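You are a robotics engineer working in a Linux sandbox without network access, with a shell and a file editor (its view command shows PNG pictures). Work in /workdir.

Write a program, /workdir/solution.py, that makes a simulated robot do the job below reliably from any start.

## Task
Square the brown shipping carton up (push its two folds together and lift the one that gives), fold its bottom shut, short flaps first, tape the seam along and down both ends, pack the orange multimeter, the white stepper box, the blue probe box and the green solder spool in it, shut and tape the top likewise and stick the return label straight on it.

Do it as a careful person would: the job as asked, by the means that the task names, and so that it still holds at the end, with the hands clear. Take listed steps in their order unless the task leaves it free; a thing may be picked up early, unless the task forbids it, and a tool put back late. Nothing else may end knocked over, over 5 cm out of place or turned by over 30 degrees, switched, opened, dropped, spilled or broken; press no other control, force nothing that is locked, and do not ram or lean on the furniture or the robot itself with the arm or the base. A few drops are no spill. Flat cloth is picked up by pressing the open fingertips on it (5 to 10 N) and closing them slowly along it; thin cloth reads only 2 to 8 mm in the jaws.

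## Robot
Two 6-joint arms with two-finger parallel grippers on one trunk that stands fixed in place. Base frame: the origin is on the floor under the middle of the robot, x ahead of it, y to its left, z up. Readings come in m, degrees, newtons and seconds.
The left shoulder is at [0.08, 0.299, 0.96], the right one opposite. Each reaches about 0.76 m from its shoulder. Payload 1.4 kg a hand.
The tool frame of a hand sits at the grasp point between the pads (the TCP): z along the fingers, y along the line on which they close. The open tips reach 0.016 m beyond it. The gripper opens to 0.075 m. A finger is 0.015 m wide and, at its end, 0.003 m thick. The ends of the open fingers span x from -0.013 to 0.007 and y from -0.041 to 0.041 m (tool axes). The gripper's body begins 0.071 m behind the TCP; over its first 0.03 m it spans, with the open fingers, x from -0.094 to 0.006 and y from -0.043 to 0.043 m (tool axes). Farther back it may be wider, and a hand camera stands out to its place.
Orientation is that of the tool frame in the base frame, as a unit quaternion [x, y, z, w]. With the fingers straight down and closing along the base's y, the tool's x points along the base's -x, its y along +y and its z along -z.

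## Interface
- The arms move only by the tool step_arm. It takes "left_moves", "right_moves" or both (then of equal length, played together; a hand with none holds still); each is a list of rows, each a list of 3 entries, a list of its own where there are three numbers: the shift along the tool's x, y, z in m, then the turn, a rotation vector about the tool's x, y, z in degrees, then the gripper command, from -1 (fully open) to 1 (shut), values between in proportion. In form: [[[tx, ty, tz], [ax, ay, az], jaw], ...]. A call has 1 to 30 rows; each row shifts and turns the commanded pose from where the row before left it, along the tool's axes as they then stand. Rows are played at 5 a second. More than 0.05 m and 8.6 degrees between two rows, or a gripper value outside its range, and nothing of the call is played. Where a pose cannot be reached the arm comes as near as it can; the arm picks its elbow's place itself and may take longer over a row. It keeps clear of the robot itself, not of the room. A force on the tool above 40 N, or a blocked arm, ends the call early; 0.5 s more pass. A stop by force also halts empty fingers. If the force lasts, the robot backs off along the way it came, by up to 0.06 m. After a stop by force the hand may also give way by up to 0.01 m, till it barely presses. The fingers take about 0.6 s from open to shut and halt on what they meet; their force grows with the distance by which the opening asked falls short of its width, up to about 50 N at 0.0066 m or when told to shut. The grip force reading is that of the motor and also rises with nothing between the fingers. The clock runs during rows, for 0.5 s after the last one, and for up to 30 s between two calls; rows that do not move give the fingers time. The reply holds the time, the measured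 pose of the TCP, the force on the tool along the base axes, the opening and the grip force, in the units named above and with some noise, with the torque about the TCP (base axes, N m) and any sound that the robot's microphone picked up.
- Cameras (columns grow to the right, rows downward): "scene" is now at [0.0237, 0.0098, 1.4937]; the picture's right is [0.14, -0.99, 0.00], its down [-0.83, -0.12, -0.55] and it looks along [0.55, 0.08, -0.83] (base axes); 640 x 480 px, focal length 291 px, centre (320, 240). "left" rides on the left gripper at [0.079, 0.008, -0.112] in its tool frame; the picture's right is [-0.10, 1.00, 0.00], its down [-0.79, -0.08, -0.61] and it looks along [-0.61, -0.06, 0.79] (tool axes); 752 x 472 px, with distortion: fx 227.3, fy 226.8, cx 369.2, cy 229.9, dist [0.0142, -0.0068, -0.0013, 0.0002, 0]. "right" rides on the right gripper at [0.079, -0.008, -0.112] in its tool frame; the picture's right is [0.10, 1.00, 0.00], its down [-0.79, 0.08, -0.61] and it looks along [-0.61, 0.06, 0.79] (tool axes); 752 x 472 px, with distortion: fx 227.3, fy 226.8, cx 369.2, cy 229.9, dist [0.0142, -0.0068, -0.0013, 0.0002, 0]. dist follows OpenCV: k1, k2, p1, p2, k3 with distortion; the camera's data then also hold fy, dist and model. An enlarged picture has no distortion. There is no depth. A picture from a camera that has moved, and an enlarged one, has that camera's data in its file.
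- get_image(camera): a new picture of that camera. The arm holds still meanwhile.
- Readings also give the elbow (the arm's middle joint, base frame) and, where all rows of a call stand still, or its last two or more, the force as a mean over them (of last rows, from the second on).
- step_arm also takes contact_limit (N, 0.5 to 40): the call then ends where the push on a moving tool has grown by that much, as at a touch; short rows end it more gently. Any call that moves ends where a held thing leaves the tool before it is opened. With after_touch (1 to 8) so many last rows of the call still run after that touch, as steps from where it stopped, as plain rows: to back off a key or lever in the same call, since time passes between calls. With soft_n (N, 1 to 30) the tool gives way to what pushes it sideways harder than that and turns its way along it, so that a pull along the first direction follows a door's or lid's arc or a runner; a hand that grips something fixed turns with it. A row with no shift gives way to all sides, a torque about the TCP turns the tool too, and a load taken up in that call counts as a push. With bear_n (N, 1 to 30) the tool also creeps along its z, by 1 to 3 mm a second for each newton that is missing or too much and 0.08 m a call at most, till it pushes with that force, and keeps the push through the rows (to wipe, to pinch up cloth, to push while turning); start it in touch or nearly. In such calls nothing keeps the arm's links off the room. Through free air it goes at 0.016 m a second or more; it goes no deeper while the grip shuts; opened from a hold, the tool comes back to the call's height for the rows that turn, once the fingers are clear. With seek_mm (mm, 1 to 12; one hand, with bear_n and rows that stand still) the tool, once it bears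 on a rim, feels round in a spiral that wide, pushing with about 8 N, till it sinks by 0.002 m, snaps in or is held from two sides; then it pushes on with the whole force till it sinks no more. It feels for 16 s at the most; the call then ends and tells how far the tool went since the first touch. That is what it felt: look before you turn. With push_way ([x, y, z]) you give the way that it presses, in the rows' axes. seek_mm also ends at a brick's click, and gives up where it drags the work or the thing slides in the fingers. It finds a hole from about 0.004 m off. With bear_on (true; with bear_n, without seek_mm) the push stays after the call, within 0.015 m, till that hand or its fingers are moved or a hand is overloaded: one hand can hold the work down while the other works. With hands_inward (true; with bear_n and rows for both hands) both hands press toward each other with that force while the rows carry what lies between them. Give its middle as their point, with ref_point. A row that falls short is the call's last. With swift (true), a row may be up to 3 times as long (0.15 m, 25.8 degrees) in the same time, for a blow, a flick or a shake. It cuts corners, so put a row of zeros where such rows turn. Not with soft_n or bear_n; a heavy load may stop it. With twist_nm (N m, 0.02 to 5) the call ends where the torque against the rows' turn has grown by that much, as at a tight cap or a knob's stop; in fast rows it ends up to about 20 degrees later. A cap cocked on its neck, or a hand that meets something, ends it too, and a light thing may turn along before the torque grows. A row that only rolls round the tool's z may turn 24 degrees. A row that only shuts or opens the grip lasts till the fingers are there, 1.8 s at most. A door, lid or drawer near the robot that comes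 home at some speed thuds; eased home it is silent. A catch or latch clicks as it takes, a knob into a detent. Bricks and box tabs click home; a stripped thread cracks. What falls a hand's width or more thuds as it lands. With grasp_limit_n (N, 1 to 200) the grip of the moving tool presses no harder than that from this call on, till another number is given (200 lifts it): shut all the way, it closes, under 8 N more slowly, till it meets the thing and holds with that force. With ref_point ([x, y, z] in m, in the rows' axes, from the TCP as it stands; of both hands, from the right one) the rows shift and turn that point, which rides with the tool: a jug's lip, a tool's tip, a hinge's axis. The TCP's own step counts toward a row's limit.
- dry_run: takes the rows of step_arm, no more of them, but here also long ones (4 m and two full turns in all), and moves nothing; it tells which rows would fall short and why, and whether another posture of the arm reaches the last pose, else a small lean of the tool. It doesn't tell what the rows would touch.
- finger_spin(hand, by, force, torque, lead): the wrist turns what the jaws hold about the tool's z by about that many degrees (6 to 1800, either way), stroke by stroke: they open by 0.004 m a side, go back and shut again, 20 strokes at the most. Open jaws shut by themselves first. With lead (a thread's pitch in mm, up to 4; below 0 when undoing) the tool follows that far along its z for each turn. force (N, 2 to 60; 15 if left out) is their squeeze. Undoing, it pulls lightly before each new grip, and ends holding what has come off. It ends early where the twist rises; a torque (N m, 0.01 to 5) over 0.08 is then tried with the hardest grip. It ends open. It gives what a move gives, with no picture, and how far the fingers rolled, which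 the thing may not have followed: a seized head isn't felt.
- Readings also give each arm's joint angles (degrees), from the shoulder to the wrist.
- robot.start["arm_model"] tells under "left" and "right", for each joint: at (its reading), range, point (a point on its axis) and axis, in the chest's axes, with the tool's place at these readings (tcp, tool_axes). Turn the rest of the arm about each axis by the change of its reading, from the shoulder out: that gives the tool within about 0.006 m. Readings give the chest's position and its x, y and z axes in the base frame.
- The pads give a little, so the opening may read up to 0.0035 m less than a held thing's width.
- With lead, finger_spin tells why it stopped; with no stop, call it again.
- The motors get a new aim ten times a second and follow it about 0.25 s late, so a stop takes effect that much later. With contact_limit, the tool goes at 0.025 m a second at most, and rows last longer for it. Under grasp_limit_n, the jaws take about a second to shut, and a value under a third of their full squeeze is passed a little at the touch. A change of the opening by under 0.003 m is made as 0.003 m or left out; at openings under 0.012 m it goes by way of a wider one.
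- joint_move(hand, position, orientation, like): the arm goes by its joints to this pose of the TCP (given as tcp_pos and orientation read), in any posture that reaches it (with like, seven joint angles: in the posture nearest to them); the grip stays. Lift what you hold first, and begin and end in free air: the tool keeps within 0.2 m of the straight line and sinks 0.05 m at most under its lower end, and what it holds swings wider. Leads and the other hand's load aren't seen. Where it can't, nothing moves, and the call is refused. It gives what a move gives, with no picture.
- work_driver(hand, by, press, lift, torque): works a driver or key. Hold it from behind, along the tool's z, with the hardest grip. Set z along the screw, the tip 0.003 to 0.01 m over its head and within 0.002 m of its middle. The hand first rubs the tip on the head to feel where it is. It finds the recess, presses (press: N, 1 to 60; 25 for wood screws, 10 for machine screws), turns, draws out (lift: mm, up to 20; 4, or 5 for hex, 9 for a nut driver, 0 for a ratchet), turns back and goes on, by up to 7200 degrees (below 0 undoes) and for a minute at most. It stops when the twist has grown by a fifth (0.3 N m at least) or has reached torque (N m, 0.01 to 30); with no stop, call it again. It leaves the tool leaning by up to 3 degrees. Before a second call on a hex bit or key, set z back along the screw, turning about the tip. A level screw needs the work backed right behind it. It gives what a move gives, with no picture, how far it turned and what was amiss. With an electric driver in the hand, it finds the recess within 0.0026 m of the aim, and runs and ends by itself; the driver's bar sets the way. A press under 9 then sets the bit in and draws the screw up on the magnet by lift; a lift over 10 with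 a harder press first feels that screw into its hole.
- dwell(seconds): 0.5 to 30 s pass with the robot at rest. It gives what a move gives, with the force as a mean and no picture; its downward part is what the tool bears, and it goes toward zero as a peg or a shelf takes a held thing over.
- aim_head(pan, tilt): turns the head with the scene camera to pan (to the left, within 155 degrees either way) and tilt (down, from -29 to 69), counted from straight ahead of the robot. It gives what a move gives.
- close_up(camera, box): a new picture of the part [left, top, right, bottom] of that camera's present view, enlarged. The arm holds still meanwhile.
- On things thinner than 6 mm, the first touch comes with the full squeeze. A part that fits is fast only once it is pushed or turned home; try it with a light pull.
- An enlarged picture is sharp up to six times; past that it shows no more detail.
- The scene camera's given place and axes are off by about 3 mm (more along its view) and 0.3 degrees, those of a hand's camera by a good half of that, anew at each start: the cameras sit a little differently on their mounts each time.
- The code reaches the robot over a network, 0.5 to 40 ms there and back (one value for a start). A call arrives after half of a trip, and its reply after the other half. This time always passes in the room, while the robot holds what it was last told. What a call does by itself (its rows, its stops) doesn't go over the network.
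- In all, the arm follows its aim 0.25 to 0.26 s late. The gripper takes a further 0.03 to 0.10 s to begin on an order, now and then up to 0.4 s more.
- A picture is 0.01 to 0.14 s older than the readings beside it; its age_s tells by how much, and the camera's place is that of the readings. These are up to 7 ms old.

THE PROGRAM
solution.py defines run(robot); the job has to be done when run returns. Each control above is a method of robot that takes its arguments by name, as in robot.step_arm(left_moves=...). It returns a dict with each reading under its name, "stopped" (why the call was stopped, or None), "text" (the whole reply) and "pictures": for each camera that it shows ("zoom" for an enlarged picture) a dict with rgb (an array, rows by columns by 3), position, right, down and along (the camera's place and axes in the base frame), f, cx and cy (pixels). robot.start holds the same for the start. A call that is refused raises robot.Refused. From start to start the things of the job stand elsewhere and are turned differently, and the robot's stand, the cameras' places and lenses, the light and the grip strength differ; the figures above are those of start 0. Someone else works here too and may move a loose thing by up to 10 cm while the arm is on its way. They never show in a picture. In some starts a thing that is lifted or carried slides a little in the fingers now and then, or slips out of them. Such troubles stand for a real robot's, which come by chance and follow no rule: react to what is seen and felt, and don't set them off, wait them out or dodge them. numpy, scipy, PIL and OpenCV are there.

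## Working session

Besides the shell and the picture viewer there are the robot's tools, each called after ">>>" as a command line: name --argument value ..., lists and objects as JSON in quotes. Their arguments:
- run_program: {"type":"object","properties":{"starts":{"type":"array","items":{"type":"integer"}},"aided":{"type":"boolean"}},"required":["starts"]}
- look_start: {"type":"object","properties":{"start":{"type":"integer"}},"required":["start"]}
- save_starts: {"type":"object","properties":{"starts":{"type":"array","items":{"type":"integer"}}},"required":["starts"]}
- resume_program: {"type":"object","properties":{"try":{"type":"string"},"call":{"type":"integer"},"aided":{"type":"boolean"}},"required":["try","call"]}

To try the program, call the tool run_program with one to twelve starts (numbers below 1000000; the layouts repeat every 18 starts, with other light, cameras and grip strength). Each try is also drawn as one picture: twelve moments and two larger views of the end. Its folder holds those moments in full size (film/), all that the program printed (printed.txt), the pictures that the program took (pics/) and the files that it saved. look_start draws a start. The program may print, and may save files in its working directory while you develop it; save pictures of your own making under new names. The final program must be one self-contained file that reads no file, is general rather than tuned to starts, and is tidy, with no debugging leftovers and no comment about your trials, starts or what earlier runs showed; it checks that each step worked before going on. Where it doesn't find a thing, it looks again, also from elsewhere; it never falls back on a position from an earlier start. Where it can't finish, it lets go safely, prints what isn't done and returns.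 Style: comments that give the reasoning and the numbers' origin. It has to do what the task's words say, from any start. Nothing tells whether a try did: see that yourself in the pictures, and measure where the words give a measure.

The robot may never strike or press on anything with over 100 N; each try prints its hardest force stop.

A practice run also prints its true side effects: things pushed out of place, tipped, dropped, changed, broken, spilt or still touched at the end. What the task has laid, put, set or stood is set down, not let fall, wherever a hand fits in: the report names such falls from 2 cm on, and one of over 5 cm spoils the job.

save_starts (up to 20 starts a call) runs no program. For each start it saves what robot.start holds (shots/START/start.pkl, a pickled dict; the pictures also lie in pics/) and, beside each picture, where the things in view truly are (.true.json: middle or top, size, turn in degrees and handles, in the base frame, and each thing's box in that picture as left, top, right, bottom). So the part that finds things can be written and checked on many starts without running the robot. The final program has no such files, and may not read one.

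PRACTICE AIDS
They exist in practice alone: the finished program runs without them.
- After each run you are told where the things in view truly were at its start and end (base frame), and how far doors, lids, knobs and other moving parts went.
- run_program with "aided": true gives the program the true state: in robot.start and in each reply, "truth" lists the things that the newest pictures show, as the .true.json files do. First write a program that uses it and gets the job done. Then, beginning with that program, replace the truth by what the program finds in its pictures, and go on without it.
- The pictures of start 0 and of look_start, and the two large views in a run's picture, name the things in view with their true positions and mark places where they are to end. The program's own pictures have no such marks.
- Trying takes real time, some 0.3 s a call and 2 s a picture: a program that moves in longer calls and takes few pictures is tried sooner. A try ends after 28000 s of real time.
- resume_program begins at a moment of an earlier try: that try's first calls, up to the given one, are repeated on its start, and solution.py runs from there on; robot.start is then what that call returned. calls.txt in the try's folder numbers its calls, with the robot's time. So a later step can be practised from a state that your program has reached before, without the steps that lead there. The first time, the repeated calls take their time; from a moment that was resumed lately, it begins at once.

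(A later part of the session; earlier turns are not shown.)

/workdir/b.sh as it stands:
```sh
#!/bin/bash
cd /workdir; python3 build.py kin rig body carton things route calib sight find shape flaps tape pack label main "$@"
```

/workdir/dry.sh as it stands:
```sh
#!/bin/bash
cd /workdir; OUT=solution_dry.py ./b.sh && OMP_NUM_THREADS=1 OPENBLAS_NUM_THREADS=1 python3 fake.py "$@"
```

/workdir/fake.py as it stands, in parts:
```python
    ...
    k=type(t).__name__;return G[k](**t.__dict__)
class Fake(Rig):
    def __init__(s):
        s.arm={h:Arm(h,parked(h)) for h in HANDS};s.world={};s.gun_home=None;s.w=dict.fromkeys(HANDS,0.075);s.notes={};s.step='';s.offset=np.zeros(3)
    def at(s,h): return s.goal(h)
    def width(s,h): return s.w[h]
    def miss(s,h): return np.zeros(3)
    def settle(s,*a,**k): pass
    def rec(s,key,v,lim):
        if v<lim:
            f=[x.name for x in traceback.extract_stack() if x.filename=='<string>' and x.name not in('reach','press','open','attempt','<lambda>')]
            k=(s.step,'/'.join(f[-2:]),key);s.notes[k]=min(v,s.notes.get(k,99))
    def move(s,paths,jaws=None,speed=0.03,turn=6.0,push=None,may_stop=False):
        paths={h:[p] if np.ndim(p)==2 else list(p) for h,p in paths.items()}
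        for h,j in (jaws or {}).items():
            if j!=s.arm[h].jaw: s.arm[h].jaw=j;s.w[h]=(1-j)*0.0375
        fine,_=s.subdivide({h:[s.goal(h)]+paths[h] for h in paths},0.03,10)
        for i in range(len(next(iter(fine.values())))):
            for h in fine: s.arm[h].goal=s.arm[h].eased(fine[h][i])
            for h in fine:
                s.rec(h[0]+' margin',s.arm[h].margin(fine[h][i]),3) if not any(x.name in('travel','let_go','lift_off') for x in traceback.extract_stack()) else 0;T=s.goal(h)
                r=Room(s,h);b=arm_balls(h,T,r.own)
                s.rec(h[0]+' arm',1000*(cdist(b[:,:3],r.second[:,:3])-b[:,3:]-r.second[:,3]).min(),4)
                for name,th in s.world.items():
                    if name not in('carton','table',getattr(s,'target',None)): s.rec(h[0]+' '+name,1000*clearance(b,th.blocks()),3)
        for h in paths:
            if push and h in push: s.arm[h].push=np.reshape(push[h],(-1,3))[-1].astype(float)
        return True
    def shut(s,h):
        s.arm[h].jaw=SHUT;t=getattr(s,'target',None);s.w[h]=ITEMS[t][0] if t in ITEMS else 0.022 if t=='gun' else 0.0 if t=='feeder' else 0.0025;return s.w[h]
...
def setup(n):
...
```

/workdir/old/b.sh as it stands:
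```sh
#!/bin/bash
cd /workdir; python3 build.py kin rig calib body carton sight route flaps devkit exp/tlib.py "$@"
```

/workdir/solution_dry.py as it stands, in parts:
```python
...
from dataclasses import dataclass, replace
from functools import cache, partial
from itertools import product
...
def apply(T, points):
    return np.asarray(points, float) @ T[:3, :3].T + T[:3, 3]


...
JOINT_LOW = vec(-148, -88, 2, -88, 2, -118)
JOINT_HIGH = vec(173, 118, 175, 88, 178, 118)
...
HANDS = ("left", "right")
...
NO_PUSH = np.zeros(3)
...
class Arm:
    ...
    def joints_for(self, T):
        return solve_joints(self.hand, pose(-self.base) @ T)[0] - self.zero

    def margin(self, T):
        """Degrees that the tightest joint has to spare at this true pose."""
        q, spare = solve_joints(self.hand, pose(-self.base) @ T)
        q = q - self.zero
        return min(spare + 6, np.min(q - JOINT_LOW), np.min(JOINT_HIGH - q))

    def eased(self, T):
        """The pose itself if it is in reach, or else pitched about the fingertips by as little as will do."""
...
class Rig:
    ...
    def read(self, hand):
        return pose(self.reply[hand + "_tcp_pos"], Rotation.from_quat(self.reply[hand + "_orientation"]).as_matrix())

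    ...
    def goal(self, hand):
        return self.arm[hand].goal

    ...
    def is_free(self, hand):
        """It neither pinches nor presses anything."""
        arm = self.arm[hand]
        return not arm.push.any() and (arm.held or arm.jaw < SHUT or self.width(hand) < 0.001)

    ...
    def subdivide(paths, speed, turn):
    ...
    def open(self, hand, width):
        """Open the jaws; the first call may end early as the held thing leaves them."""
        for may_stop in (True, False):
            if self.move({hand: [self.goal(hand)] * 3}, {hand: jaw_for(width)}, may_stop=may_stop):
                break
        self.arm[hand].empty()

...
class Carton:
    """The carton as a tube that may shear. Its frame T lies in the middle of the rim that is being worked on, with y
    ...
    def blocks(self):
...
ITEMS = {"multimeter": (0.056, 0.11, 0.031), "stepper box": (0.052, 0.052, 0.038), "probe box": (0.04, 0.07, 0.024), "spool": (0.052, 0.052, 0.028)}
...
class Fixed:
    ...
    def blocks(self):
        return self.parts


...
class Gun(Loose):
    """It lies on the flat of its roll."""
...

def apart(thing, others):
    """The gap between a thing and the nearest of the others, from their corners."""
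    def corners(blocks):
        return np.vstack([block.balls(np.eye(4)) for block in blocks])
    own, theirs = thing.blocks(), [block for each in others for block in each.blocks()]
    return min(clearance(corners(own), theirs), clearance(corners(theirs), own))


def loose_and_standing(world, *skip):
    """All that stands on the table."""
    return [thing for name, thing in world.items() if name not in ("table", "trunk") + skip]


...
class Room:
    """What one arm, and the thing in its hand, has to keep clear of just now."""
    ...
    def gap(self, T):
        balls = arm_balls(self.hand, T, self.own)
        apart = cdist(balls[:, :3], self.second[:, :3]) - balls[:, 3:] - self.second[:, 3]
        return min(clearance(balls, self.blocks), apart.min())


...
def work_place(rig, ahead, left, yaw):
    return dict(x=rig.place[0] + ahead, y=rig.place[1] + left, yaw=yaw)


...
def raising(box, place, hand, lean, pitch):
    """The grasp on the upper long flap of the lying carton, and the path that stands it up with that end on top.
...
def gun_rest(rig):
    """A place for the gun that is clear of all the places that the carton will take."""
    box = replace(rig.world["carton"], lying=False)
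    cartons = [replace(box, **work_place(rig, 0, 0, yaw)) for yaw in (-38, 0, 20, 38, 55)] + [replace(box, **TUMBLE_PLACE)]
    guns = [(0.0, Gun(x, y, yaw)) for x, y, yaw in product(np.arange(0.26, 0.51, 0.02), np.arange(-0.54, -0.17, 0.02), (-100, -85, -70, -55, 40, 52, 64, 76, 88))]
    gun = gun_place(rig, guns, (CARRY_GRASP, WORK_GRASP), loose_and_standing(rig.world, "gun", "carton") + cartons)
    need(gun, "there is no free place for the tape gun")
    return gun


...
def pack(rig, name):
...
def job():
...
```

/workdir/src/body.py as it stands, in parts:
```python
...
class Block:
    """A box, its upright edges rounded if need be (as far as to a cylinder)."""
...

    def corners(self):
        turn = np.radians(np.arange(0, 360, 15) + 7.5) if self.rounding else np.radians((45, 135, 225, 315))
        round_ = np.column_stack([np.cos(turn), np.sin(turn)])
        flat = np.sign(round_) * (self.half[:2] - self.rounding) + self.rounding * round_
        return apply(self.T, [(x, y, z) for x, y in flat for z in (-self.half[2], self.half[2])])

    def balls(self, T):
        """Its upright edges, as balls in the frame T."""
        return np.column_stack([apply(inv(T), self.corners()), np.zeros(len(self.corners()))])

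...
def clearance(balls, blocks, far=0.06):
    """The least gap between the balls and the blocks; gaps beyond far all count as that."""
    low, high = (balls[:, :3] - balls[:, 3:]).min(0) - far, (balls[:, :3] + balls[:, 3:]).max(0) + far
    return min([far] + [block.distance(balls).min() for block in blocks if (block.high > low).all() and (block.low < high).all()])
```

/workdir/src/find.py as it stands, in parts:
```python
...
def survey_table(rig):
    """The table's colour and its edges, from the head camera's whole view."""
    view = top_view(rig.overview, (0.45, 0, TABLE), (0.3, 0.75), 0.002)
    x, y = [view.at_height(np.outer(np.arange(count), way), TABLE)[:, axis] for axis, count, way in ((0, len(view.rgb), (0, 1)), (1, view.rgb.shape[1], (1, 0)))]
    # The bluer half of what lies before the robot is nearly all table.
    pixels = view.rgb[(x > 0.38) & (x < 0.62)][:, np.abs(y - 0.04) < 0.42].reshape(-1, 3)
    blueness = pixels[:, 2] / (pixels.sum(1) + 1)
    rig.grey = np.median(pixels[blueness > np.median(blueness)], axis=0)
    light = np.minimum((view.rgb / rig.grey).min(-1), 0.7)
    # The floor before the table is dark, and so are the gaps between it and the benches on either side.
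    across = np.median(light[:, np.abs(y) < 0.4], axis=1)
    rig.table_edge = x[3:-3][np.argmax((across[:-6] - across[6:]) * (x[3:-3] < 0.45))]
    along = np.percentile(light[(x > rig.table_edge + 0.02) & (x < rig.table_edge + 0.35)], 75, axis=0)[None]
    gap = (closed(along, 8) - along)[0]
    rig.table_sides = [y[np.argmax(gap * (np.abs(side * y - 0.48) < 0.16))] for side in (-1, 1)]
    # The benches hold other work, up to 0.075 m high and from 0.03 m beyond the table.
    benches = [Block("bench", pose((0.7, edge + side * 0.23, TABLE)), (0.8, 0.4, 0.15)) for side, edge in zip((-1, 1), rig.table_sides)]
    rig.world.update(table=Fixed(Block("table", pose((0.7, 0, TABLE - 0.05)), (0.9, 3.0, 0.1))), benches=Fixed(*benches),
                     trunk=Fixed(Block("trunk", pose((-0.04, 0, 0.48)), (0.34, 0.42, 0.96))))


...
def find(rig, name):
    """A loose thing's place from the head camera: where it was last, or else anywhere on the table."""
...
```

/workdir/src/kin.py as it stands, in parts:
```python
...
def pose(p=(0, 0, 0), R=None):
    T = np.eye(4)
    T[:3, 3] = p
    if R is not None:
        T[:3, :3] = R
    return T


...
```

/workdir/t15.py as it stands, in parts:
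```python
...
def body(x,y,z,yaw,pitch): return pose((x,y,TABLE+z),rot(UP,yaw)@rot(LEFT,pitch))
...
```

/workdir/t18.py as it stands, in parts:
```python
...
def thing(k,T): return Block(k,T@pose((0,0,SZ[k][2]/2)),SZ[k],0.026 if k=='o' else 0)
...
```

```bash
cd /workdir && python3 - <<'E'
t=open('src/body.py').read()
t=t.replace('''    def corners(self):
        turn =''','''    @cached_property
    def corners(self):
        turn =''').replace("self.corners()","self.corners")
t=t.replace('''        return apply(self.T, [(x, y, z) for x, y in flat for z in (-self.half[2], self.half[2])])
''','''        return apply(self.T, np.column_stack([np.tile(flat, (2, 1)), np.repeat((-self.half[2], self.half[2]), len(flat))]))
''')
open('src/body.py','w').write(t)
import glob
for f in glob.glob('src/*.py'):
    t=open(f).read();u=t.replace('.corners()','.corners').replace("import cache, partial","import cache, cached_property, partial")
    if u!=t: open(f,'w').write(u)
t=open('src/things.py').read()
a=t.index('def apart(');t=t[:a]+'''def apart(thing, blocks):
    """The gap between a thing and the nearest of the blocks, from the corners of either."""
    def corners(blocks):
        return np.pad(np.vstack([block.corners for block in blocks]), ((0, 0), (0, 1)))

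    own = thing.blocks()
    return min(clearance(corners(own), blocks), clearance(corners(blocks), own))


def on_top(world, *skip):
    """The blocks of all that stands on the table."""
    return [block for name, thing in world.items() if name not in ("table", "trunk") + skip for block in thing.blocks()]
'''
open('src/things.py','w').write(t)
t=open('src/tape.py').read()
t=t.replace('loose_and_standing(rig.world, "gun", "carton") + cartons','on_top(rig.world, "gun", "carton") + [block for box in cartons for block in box.blocks()]').replace('loose_and_standing','on_top')
open('src/tape.py','w').write(t)
t=open('src/pack.py').read();t=t.replace('loose_and_standing','on_top');open('src/pack.py','w').write(t)
t=open('fake.py').read();t=t.replace('[th])','th.blocks())');open('fake.py','w').write(t)
E
OUT=solution_dry.py ./b.sh; python3 - <<'E' 2>&1 | head -40
from fake import *
g=setup(18);box=g.world['carton']=Carton(0.45,-0.02,0,0,lying=True,under=90);place=work_place(g,-0.015,0.03,0)
for hand in HANDS:
  r=Room(g,hand,0.05,('carton',))
  for lean in (25,35,45,55,62):
    print(hand,lean,[ (p,[round(g.arm[hand].margin(T)) for T in P[:3]],round(min(g.arm[hand].margin(T) for T in P[3:])),[round(1000*r.gap(T)) for T in P[:2]]) for p in (10,15,25) for P in [raising(box,place,hand,lean,p)]])
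E
grep -n "raising\|lean" exp/e39.py exp/e38.py exp/tn.py | cut -c1-220 | head
```

```text
left 25 [(10, [11, 13, 20], 11, [-47, -19]), (15, [21, 25, 34], 11, [-29, -16]), (25, [25, 34, 47], 11, [-3, 17])]
left 35 [(10, [-1, 2, 12], 31, [-50, -17]), (15, [12, 13, 25], 31, [-32, -13]), (25, [16, 25, 39], 31, [0, 10])]
left 45 [(10, [-12, -6, 5], 25, [-45, -10]), (15, [1, 4, 19], 30, [-40, -7]), (25, [8, 19, 34], 41, [-5, 7])]
left 55 [(10, [-22, -13, 0], 22, [-31, 0]), (15, [-10, -4, 14], 27, [-31, 2]), (25, [3, 14, 31], 37, [-14, 11])]
left 62 [(10, [-27, -16, -2], 21, [-14, 10]), (15, [-15, -8, 11], 26, [-14, 12]), (25, [2, 9, 30], 30, [-8, 19])]
right 25 [(10, [4, 6, 14], 11, [-48, -23]), (15, [12, 19, 28], 11, [-29, -20]), (25, [17, 26, 39], 11, [-3, 13])]
right 35 [(10, [-10, -5, 6], 25, [-53, -22]), (15, [4, 7, 21], 30, [-33, -18]), (25, [8, 17, 32], 31, [0, 6])]
right 45 [(10, [-23, -14, 0], 20, [-31, -16]), (15, [-6, -2, 16], 25, [-25, -14]), (25, [1, 11, 28], 37, [-4, 2])]
right 55 [(10, [-34, -20, -4], 17, [-10, -6]), (15, [-17, -10, 12], 23, [-3, -3]), (25, [-2, 9, 26], 34, [3, 6])]
right 62 [(10, [-36, -22, -5], 17, [7, 10]), (15, [-21, -13, 10], 22, [10, 12]), (25, [-3, 8, 27], 30, [13, 18])]
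exp/e38.py:1:def raise_up(g,box,to,h='left',e0=15,lean=35):
exp/e38.py:3:    own=lambda e:inv(middle(box))@leaning(box.T,box.on_flap('far',0,0.045,0,s*0.01),s*lean,e,90-90*s)
exp/tn.py:8:        s=SIDE[h];lean,tx,edge={'left':(58,-70,-0.007),'right':(22,-80,0.004)}[h]
exp/tn.py:9:        return leaning(np.eye(4),vec(0,s*(HALF_L+CARD/2+out),-0.01),s*lean,tx,0,vec(edge,0,0.016))
exp/tn.py:34:    own=lambda e:inv(middle(box))@leaning(box.T,box.on_flap('far',0,0.048,0,-0.035),-50,e,180)
```

```bash
cd /workdir && cat exp/e38.py | cut -c1-250; head -30 runs/073_start0/log.txt | cut -c1-170; sed -n 1,32p exp/tn.py | cut -c1-220
```

```text
def raise_up(g,box,to,h='left',e0=15,lean=35):
    s=SIDE[h];depth=WALL/2+(CARD/2 if box.under else FLAP)
    own=lambda e:inv(middle(box))@leaning(box.T,box.on_flap('far',0,0.045,0,s*0.01),s*lean,e,90-90*s)
    C0=middle(box);edge=apply(C0,(-HALF_W-CARD/2,0,-depth));axis=box.way(y=1)
    tipped=lambda a:pose(edge,rot(axis,a))@pose(-edge)@C0
    T=shifted(C0@own(e0),-0.003*UP);back=box.way(0.012,s*0.02,0.05)
    g.arm[h].push_at=TIP;g.swing(h,shifted(T,back+0.06*UP));g.move({h:shifted(T,back)},{h:jaw_for(0.05)});g.reach({h:T},speed=0.015);pic(g,box,0.15,True);show(g,'in',[h]);tlog(g,'in')
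    g.grip(h,SHUT);need(g.grip(h,SHUT)>0.0015,'raise pinch');tlog(g,'shut');show(g,'shut',[h])
    p=tipped(e0)[:3,3];path=[]
    for s in np.linspace(0,1,9):
        x,y,yaw=vec(*p[:2],box.yaw)+min(1,1.3*s)*(vec(to.x,to.y,to.yaw)-vec(*p[:2],box.yaw))
        path.append(tumbled(x,y,yaw,(e0-90)*(1-s),depth,0.025*max(np.sin(np.pi*s),0)**0.6)@own(0))
    log('margins',round(g.arm[h].margin(T)),[round(g.arm[h].margin(T)) for T in path])
    for part in (path[:1],path[1:3],path[3:6],path[6:]):
        g.move({h:part},speed=0.01,turn=4);show(g,'p',[h]);tlog(g)
    g.settle(h);pic(g,to,0.2)
    return to
def trial(robot):
    g,st=resume(robot,'071_start0','lying');box=Carton(**st['box'])
    box=raise_up(g,box,Carton(0.43,-0.0,0,box.skew,False,90))
    let_go(g,'left',vec(0,0.02,0.06));g.swing('left',parked('left'))
    box=see(g,box);pic(g,box);keep(g,'upright',st,box)
    c=g.look('scene');cv2.imwrite('s_999.png',c.rgb[...,::-1])
in [458] l: p[ 0.3598 -0.0207  0.8959] miss[-1.3 -0.8  0.2] F[-0.01  0.07  2.38] w0.0499
in 459 ([0.464, -0.033, 0.895], -87.0, 180) lw=87 fbf=90 lbf=90 rw=87 kw=93
shut 462 ([0.465, -0.032, 0.896], -86.0, 180) ftf=-12 lw=87 fbf=90 lbf=90 rw=87 rbf=90
shut [462] l: p[ 0.3624 -0.0203  0.9043] miss[ 1.3 -0.4  8.5] F[-0.56  0.03  4.96] w0.0027
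margins 16 [-23, -8, 4, 15, 25, 34, 43, 47, 40]
p [463] l: p[ 0.4022 -0.0174  0.9215] miss[-2.5 18.  -8.4] F[-4.3  5.   3. ] w0.0025
 464 ([0.502, 0.009, 0.936], -44.0, 117) ftf=3 rtf=2 lw=87 fbf=90 ktf=1 lbf=90 rw=87 kw=93
p [465] l: p[ 0.4234 -0.0165  0.9729] miss[ 0.5  0.4 -1.9] F[ 0.2 -0.3 -6.6] w0.0025
 466 ([0.523, -0.009, 0.953], -88.0, 113) ftf=2 rtf=1 lw=87 fbf=90 ktf=1 lbf=90 rw=87 kw=93
p [467] l: p[0.4731 0.0127 0.9892] miss[14.5  5.6 17.5] F[-5.8  5.6 -0.5] w0.0025
 468 ([0.549, 0.016, 0.92], -104.0, 128) rtf=1 lw=87 fbf=90 ktf=1 lbf=90 rw=87 kw=93
p [469] l: p[0.5103 0.0238 0.891 ] miss[3.5 4.6 0.2] F[-11.1   5.7  -3.3] w0.0025
 470 ([0.508, 0.006, 0.788], -90.0, 90) ftf=1 rtf=1 lw=87 fbf=90 ktf=1 lbf=90 rw=87 kw=93
   seen [0.4304 0.0006] 1.1 {} 0.84
   true 480 ([0.504, 0.0, 0.787], -91.0, 90) 
CHECKPOINT upright call 481 t 513.6
Z=vec(0,0,0)
def middle(box): return box.T@pose(-WALL/2*UP)
def tumbled(x,y,yaw,pitch,depth,lift=0.0):
    a=np.radians(pitch)
    return pose((x,y,TABLE+depth*abs(np.cos(a))+(HALF_W+CARD/2)*abs(np.sin(a))+lift),rot(UP,yaw)@rot(LEFT,pitch))
def lay_down(g,box,to,F=8):
    def own(h,out):
        s=SIDE[h];lean,tx,edge={'left':(58,-70,-0.007),'right':(22,-80,0.004)}[h]
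        return leaning(np.eye(4),vec(0,s*(HALF_L+CARD/2+out),-0.01),s*lean,tx,0,vec(edge,0,0.016))
    both=lambda C,out:{h:C@own(h,out) for h in HANDS}
    sq=lambda C,F:{h:-SIDE[h]*F*C[:3,1] for h in HANDS}
    C0=middle(box)
    for h in HANDS:
        g.arm[h].push_at=TIP;g.swing(h,shifted(C0@own(h,0.025),0.08*UP))
    g.move(both(C0,0.025),{h:jaw_for(0.04) for h in HANDS});g.reach(both(C0,0.012))
    g.move(both(C0,0),speed=0.004);g.move({h:[T]*4 for h,T in both(C0,0).items()},push=sq(C0,F));show(g,'clasped');tlog(g)
    path=[]
    for s in np.linspace(0,1,13):
        x,y,yaw=(1-s)*vec(box.x,box.y,box.yaw)+s*vec(to.x,to.y,to.yaw)
        depth=np.interp(s,(0,0.5,1),(WALL/2+FLAP,WALL/2+FLAP,WALL/2+FLAP))
        path.append(tumbled(x,y,yaw,90*s,depth,0.02+0.005*np.sin(np.pi*s)))
    path.append(shifted(path[-1],-0.021*UP))
    log('margin',[[round(g.arm[h].margin(C@own(h,0))) for C in path] for h in HANDS])
    for part in (path[:1],path[1:2],path[2:3],path[3:5],path[5:8],path[8:11],path[11:]):
        g.move({h:[C@own(h,0) for C in part] for h in HANDS},speed=0.005,turn=3,push={h:[sq(C,F)[h] for C in part] for h in HANDS});tlog(g);C=part[-1];log('     ',*[(h,(C[:3,:3].T@felt(g,h)).round(1),apply(inv(C)@g.at(h)
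    C=path[-1]
    g.move({h:[C@own(h,0)]*4 for h in HANDS},push=sq(C,0))
    g.move(both(C,0.025),speed=0.008);tlog(g,'free')
    g.move({h:shifted(T,0.12*UP) for h,T in both(C,0.04).items()})
    for h in HANDS: g.swing(h,parked(h))
    return to
def raise_up(g,box,to,e0=20):
```

```bash
cd /workdir && ls runs/088_start35/film; python3 - <<'E'
import cv2,glob
f=sorted(glob.glob('/workdir/runs/088_start35/film/*.png'));im=cv2.imread(f[-1]);print(im.shape,f[-1]);im2=cv2.imread(f[-2])
import numpy as np
h=min(im.shape[0],im2.shape[0]);cv2.imwrite('/workdir/pics/m.png',cv2.resize(np.hstack([im[:h],im2[:h]]),None,fx=0.6,fy=0.6,interpolation=cv2.INTER_AREA))
E
```

```text
00_0s.png
01_4s.png
02_10s.png
03_15s.png
04_20s.png
05_26s.png
06_32s.png
07_37s.png
08_43s.png
09_49s.png
10_69s.png
11_69s.png
(400, 640, 3) /workdir/runs/088_start35/film/11_69s.png
```

View /workdir/pics/m.png

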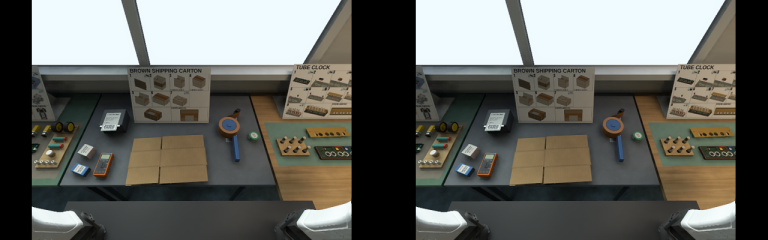

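```bash
cd /workdir && python3 - <<'E'
import cv2
im=cv2.imread('/workdir/runs/088_start35/film.png');print(im.shape);h=im.shape[0]
cv2.imwrite('/workdir/pics/m.png',cv2.resize(im[int(h*0.55):],None,fx=0.8,fy=0.8,interpolation=cv2.INTER_AREA))
E
```

```text
(1000, 1280, 3)
```

View /workdir/pics/m.png

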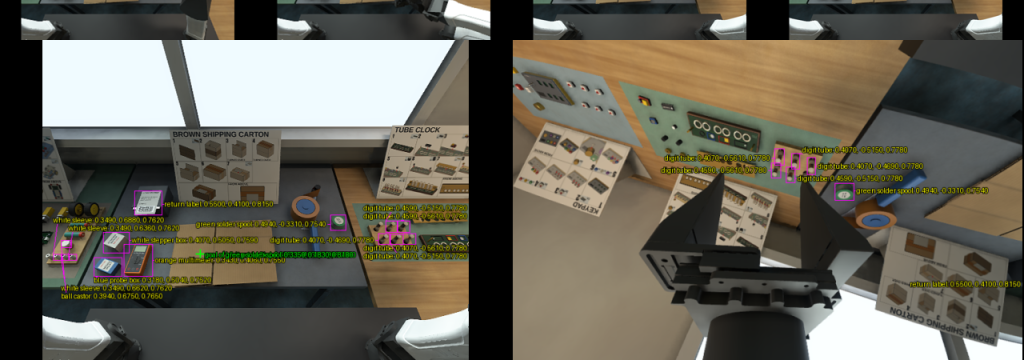

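```bash
cd /workdir && python3 - <<'E'
t=open('src/find.py').read()
t=t.replace('trunk=Fixed(Block("trunk", pose((-0.04, 0, 0.48)), (0.34, 0.42, 0.96))))','trunk=Fixed(Block("arms\' plate", pose((0, 0, 0.8)), (0.33, 0.76, 0.19)), Block("neck", pose((-0.02, 0, 1.2)), (0.2, 0.2, 0.7))))')
open('src/find.py','w').write(t)
E
timeout 570 ./dry.sh 2>&1 | cut -c1-330
```

```text
18 edge 0.30 117s
  crease the bottom's long flaps: shut_long_flaps/slide:r margin=2, shut_long_flaps/push_flap:r margin=2
  tape the bottom: tape_seam/roll:r trunk=-33
  tip the carton over: tip_over/clasp:r margin=-25, tip_over/clasp:l margin=-21
  fold the top's short flaps: shut_top_short_flaps/shut_short_flaps:l margin=-8
  crease the top's long flaps: shut_long_flaps/slide:r margin=2, shut_long_flaps/push_flap:r margin=2
  tape the top: tape_seam/roll:r trunk=-32
19 edge 0.25 75s
  tape the bottom: tape_seam/roll:r trunk=-45
  tip the carton over: swivel/clasp:l trunk=-4, tip_over/clasp:r margin=-25, tip_over/clasp:l margin=-21
  pack the stepper box: pack/take_item:l feeder=1
  FAILED pack the probe box: the probe box cannot be reached
20 edge 0.30 118s
  crease the bottom's long flaps: shut_long_flaps/slide:r margin=2, shut_long_flaps/push_flap:r margin=2
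  tape the bottom: tape_seam/roll:r trunk=-33
  tip the carton over: tip_over/clasp:r margin=-25, tip_over/clasp:l margin=-21
  fold the top's short flaps: shut_top_short_flaps/shut_short_flaps:l margin=-8
  crease the top's long flaps: shut_long_flaps/slide:r margin=2, shut_long_flaps/push_flap:r margin=2
  tape the top: tape_seam/roll:r trunk=-32
21 edge 0.35 5s
  square the carton up: square_up:carton-leaflet=0
  FAILED square the carton up: the right hand has no room at the carton's fold
22 edge 0.30 6s
  FAILED square the carton up: the right hand has no room at the carton's fold
23 edge 0.25 10s
  FAILED stand it up, bottom on top: no hand can raise the carton where it lies
24 edge 0.30 6s
  FAILED square the carton up: the left hand has no room at the carton's fold
25 edge 0.25 117s
  tape the bottom: tape_seam/roll:r trunk=-45
  tip the carton over: swivel/clasp:l trunk=-4, tip_over/clasp:r margin=-25, tip_over/clasp:l margin=-21
  pack the multimeter: pack/take_item:l feeder=0
  fold the top's short flaps: shut_top_short_flaps/shut_short_flaps:l margin=-13
  tape the top: tape_seam/roll:r trunk=-45
26 edge 0.25 10s
  FAILED stand it up, bottom on top: no hand can raise the carton where it lies
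27 edge 0.30 117s
  crease the bottom's long flaps: shut_long_flaps/slide:r margin=2, shut_long_flaps/push_flap:r margin=2
  tape the bottom: tape_seam/roll:r trunk=-33
  tip the carton over: tip_over/clasp:r margin=-25, tip_over/clasp:l margin=-21
  fold the top's short flaps: shut_top_short_flaps/shut_short_flaps:l margin=-8
  crease the top's long flaps: shut_long_flaps/slide:r margin=2, shut_long_flaps/push_flap:r margin=2
  tape the top: tape_seam/roll:r trunk=-32
28 edge 0.35 119s
  fold the bottom's short flaps: shut_short_flaps/pinch:r margin=2, crease_short/push_flap:r margin=2
  crease the bottom's long flaps: shut_long_flaps/slide:r margin=-8, shut_long_flaps/push_flap:r margin=1
  tape the bottom: tape_seam/roll:r trunk=-3
  tip the carton over: swivel/clasp:r margin=-10, tip_over/clasp:r margin=-25, tip_over/clasp:l margin=-21
  fold the top's short flaps: shut_top_short_flaps/shut_short_flaps:l margin=2
  crease the top's long flaps: shut_long_flaps/slide:r margin=-1, shut_long_flaps/push_flap:r margin=-1
  tape the top: tape_seam/roll:r trunk=-4
29 edge 0.25 123s
  stand it up, bottom on top: hover/travel:l trunk=2
  tape the bottom: tape_seam/roll:r trunk=-45
  tip the carton over: swivel/clasp:l trunk=-4, tip_over/clasp:r margin=-25, tip_over/clasp:l margin=-21
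  fold the top's short flaps: shut_top_short_flaps/shut_short_flaps:l margin=-13
  tape the top: tape_seam/roll:r trunk=-45
30 edge 0.30 117s
  crease the bottom's long flaps: shut_long_flaps/slide:r margin=2, shut_long_flaps/push_flap:r margin=2
  tape the bottom: tape_seam/roll:r trunk=-33
  tip the carton over: tip_over/clasp:r margin=-25, tip_over/clasp:l margin=-21
  fold the top's short flaps: shut_top_short_flaps/shut_short_flaps:l margin=-8
  crease the top's long flaps: shut_long_flaps/slide:r margin=2, shut_long_flaps/push_flap:r margin=2
  tape the top: tape_seam/roll:r trunk=-32
31 edge 0.35 118s
  fold the bottom's short flaps: shut_short_flaps/pinch:r margin=2, crease_short/push_flap:r margin=2
  crease the bottom's long flaps: shut_long_flaps/slide:r margin=-8, shut_long_flaps/push_flap:r margin=1
  tape the bottom: tape_seam/roll:r trunk=-3
  tip the carton over: swivel/clasp:r margin=-10, tip_over/clasp:r margin=-25, tip_over/clasp:l margin=-21
  fold the top's short flaps: shut_top_short_flaps/shut_short_flaps:l margin=2
  crease the top's long flaps: shut_long_flaps/slide:r margin=-1, shut_long_flaps/push_flap:r margin=-1
  tape the top: tape_seam/roll:r trunk=-4
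```

```bash
cd /workdir && python3 - <<'E'
t=open('src/find.py').read()
t=t.replace(', Block("neck", pose((-0.02, 0, 1.2)), (0.2, 0.2, 0.7))','')
open('src/find.py','w').write(t)
t=open('fake.py').read()
t=t.replace("f=[x.name for x in traceback.extract_stack() if","f=[x.name+str(x.lineno) for x in traceback.extract_stack() if")
t=t.replace("s.rec(h[0]+' margin',s.arm[h].margin(fine[h][i]),3) if not any(x.name in('travel','let_go','lift_off') for x in traceback.extract_stack()) else 0;T=s.goal(h)",
 "T=s.goal(h);m=s.arm[h].margin(fine[h][i]);q=s.arm[h].joints_for(fine[h][i]);j=1+np.argmin(np.minimum(q-JOINT_LOW,JOINT_HIGH-q))\n                if not free: s.rec(h[0]+f' J{j}'+('!' if not s.is_free(h) or push and h in push and np.any(push[h]) else ''),m,s.lim if not s.is_free(h) or push else -5)\n                if s.quick: continue")
t=t.replace("        fine,_=s.subdivide(","        free=any(x.name in('travel','let_go','lift_off') for x in traceback.extract_stack())\n        fine,_=s.subdivide(")
t=t.replace("class Fake(Rig):\n","class Fake(Rig):\n    quick=False;lim=4\n")
open('fake.py','w').write(t)
E
OUT=solution_dry.py ./b.sh; cat > tm1.py <<'E'
from fake import *
def quick_travel(rig,hand,T,jaw=None,**k):
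    rig.arm[hand].goal=rig.arm[hand].eased(T);rig.arm[hand].push=NO_PUSH
    if jaw is not None and jaw!=rig.arm[hand].jaw: rig.arm[hand].jaw=jaw;rig.w[hand]=(1-jaw)*0.0375
G['travel']=quick_travel;G['gun_rest']=lambda rig:Gun(0.36,-0.38,62)
import fake;fake.travel=quick_travel
def margins(place,lim=9):
    g=setup(18);g.quick=True;g.lim=lim;g.place=place
    for k in list(g.world):
        if k in ITEMS: del g.world[k]
    g.world['gun']=Gun(0.36,-0.38,62);g.world['carton']=Carton(place[0]-0.015,place[1]+0.03,0);g.world['leaflet'].x=0.9
    for name,step in job()[4:]:
        if name.startswith(('pack','put','stick')): continue
        g.step=name[:16]
        try: step(g)
        except Failed as e: print('FAILED',name,e);break
    by={}
    for (a,b,c),v in g.notes.items():
        if ' J' in c: by.setdefault(a,[]).append(f'{b}:{c}={v:.0f}')
    print(place,'\n'+'\n'.join(f'  {a}: '+', '.join(v) for a,v in by.items()))
if __name__=='__main__':
    for p in ((0.445,-0.03),(0.47,-0.03)): margins(p)
E
python3 tm1.py | cut -c1-700
```

```text
(0.445, -0.03) 
  fold the bottom': shut_short_flaps1545:r J6!=9, shut_short_flaps1549:r J6!=8
  crease the botto: shut_long_flaps1566/slide1266:r J4!=-2, shut_long_flaps1579/push_flap1491:r J4!=1
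  tip the carton o: swivel1442/clasp1414:r J4=-10, tip_over1469/clasp1417:r J4!=7, tip_over1469/clasp1420:r J4=-26, tip_over1469/clasp1420:l J4=-22
  fold the top's s: shut_top_short_flaps2067/shut_short_flaps1545:r J6!=9, shut_top_short_flaps2067/shut_short_flaps1549:r J6!=8, shut_top_short_flaps2067/shut_short_flaps1553:l J4!=-4, shut_top_short_flaps2067/shut_short_flaps1554:l J4!=7
  crease the top's: shut_long_flaps1566/slide1266:r J6!=3, shut_long_flaps1579/push_flap1491:r J6!=3
(0.47, -0.03) 
  crease the botto: shut_long_flaps1566/slide1266:r J4!=-6, shut_long_flaps1579/push_flap1491:r J4!=0
  tip the carton o: tip_over1469/clasp1417:r J4!=7, tip_over1469/clasp1420:r J4=-26, tip_over1469/clasp1420:l J4=-22
  fold the top's s: shut_top_short_flaps2067/shut_short_flaps1553:l J4!=1
  crease the top's: shut_long_flaps1566/slide1266:r J6!=1, shut_long_flaps1579/push_flap1491:r J6!=1
```

```bash
cd /workdir && ls && wc -l src/*.py && cat b.sh && cat last.sh && cat dry.sh
```

```text
b.sh
boxfit.py
build.py
dev.py
dry.sh
exp
fake.py
fitm.py
fitm2.py
handview.py
kin_test.py
last.sh
lay.py
match.py
mont.py
o0.txt
o1.txt
old
pd.py
pfit.py
pics
runs
sfm.py
shots
solution.py
solution_dry.py
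src
src_old1
start0
stiff.py
t1.py
t10.py
t11.py
t12.py
t13.py
t14.py
t15.py
t16.py
t17.py
t18.py
t19.py
t2.py
t20.py
t21.py
t22.py
t3.py
t4.py
t5.py
t6.py
t7.py
t8.py
t9.py
tf1.py
tf2.py
tm1.py
truthtab.py
tt2.py
world.py
    69 src/body.py
   104 src/calib.py
    65 src/carton.py
    78 src/devkit.py
   187 src/find.py
   120 src/flaps.py
   121 src/kin.py
    99 src/label.py
   112 src/main.py
   135 src/pack.py
   291 src/rig.py
    87 src/route.py
   272 src/shape.py
   159 src/sight.py
   167 src/tape.py
   120 src/things.py
  2186 total
#!/bin/bash
cd /workdir; python3 build.py kin rig body carton things route calib sight find shape flaps tape pack label main "$@"
#!/bin/bash
# show the log of the last run and make a montage of its snaps
d=$(ls -d /workdir/runs/* | tail -1); echo $d; cat $d/log.txt; tail -5 $d/printed.txt
cd /workdir; rm -f pics/m.png; f=$(ls -tr $d/s_*.png 2>/dev/null | sort); [ -n "$f" ] && python3 mont.py pics/m.png ${1:-3} ${2:-0.7} $f
#!/bin/bash
cd /workdir; OUT=solution_dry.py ./b.sh && OMP_NUM_THREADS=1 OPENBLAS_NUM_THREADS=1 python3 fake.py "$@"
```

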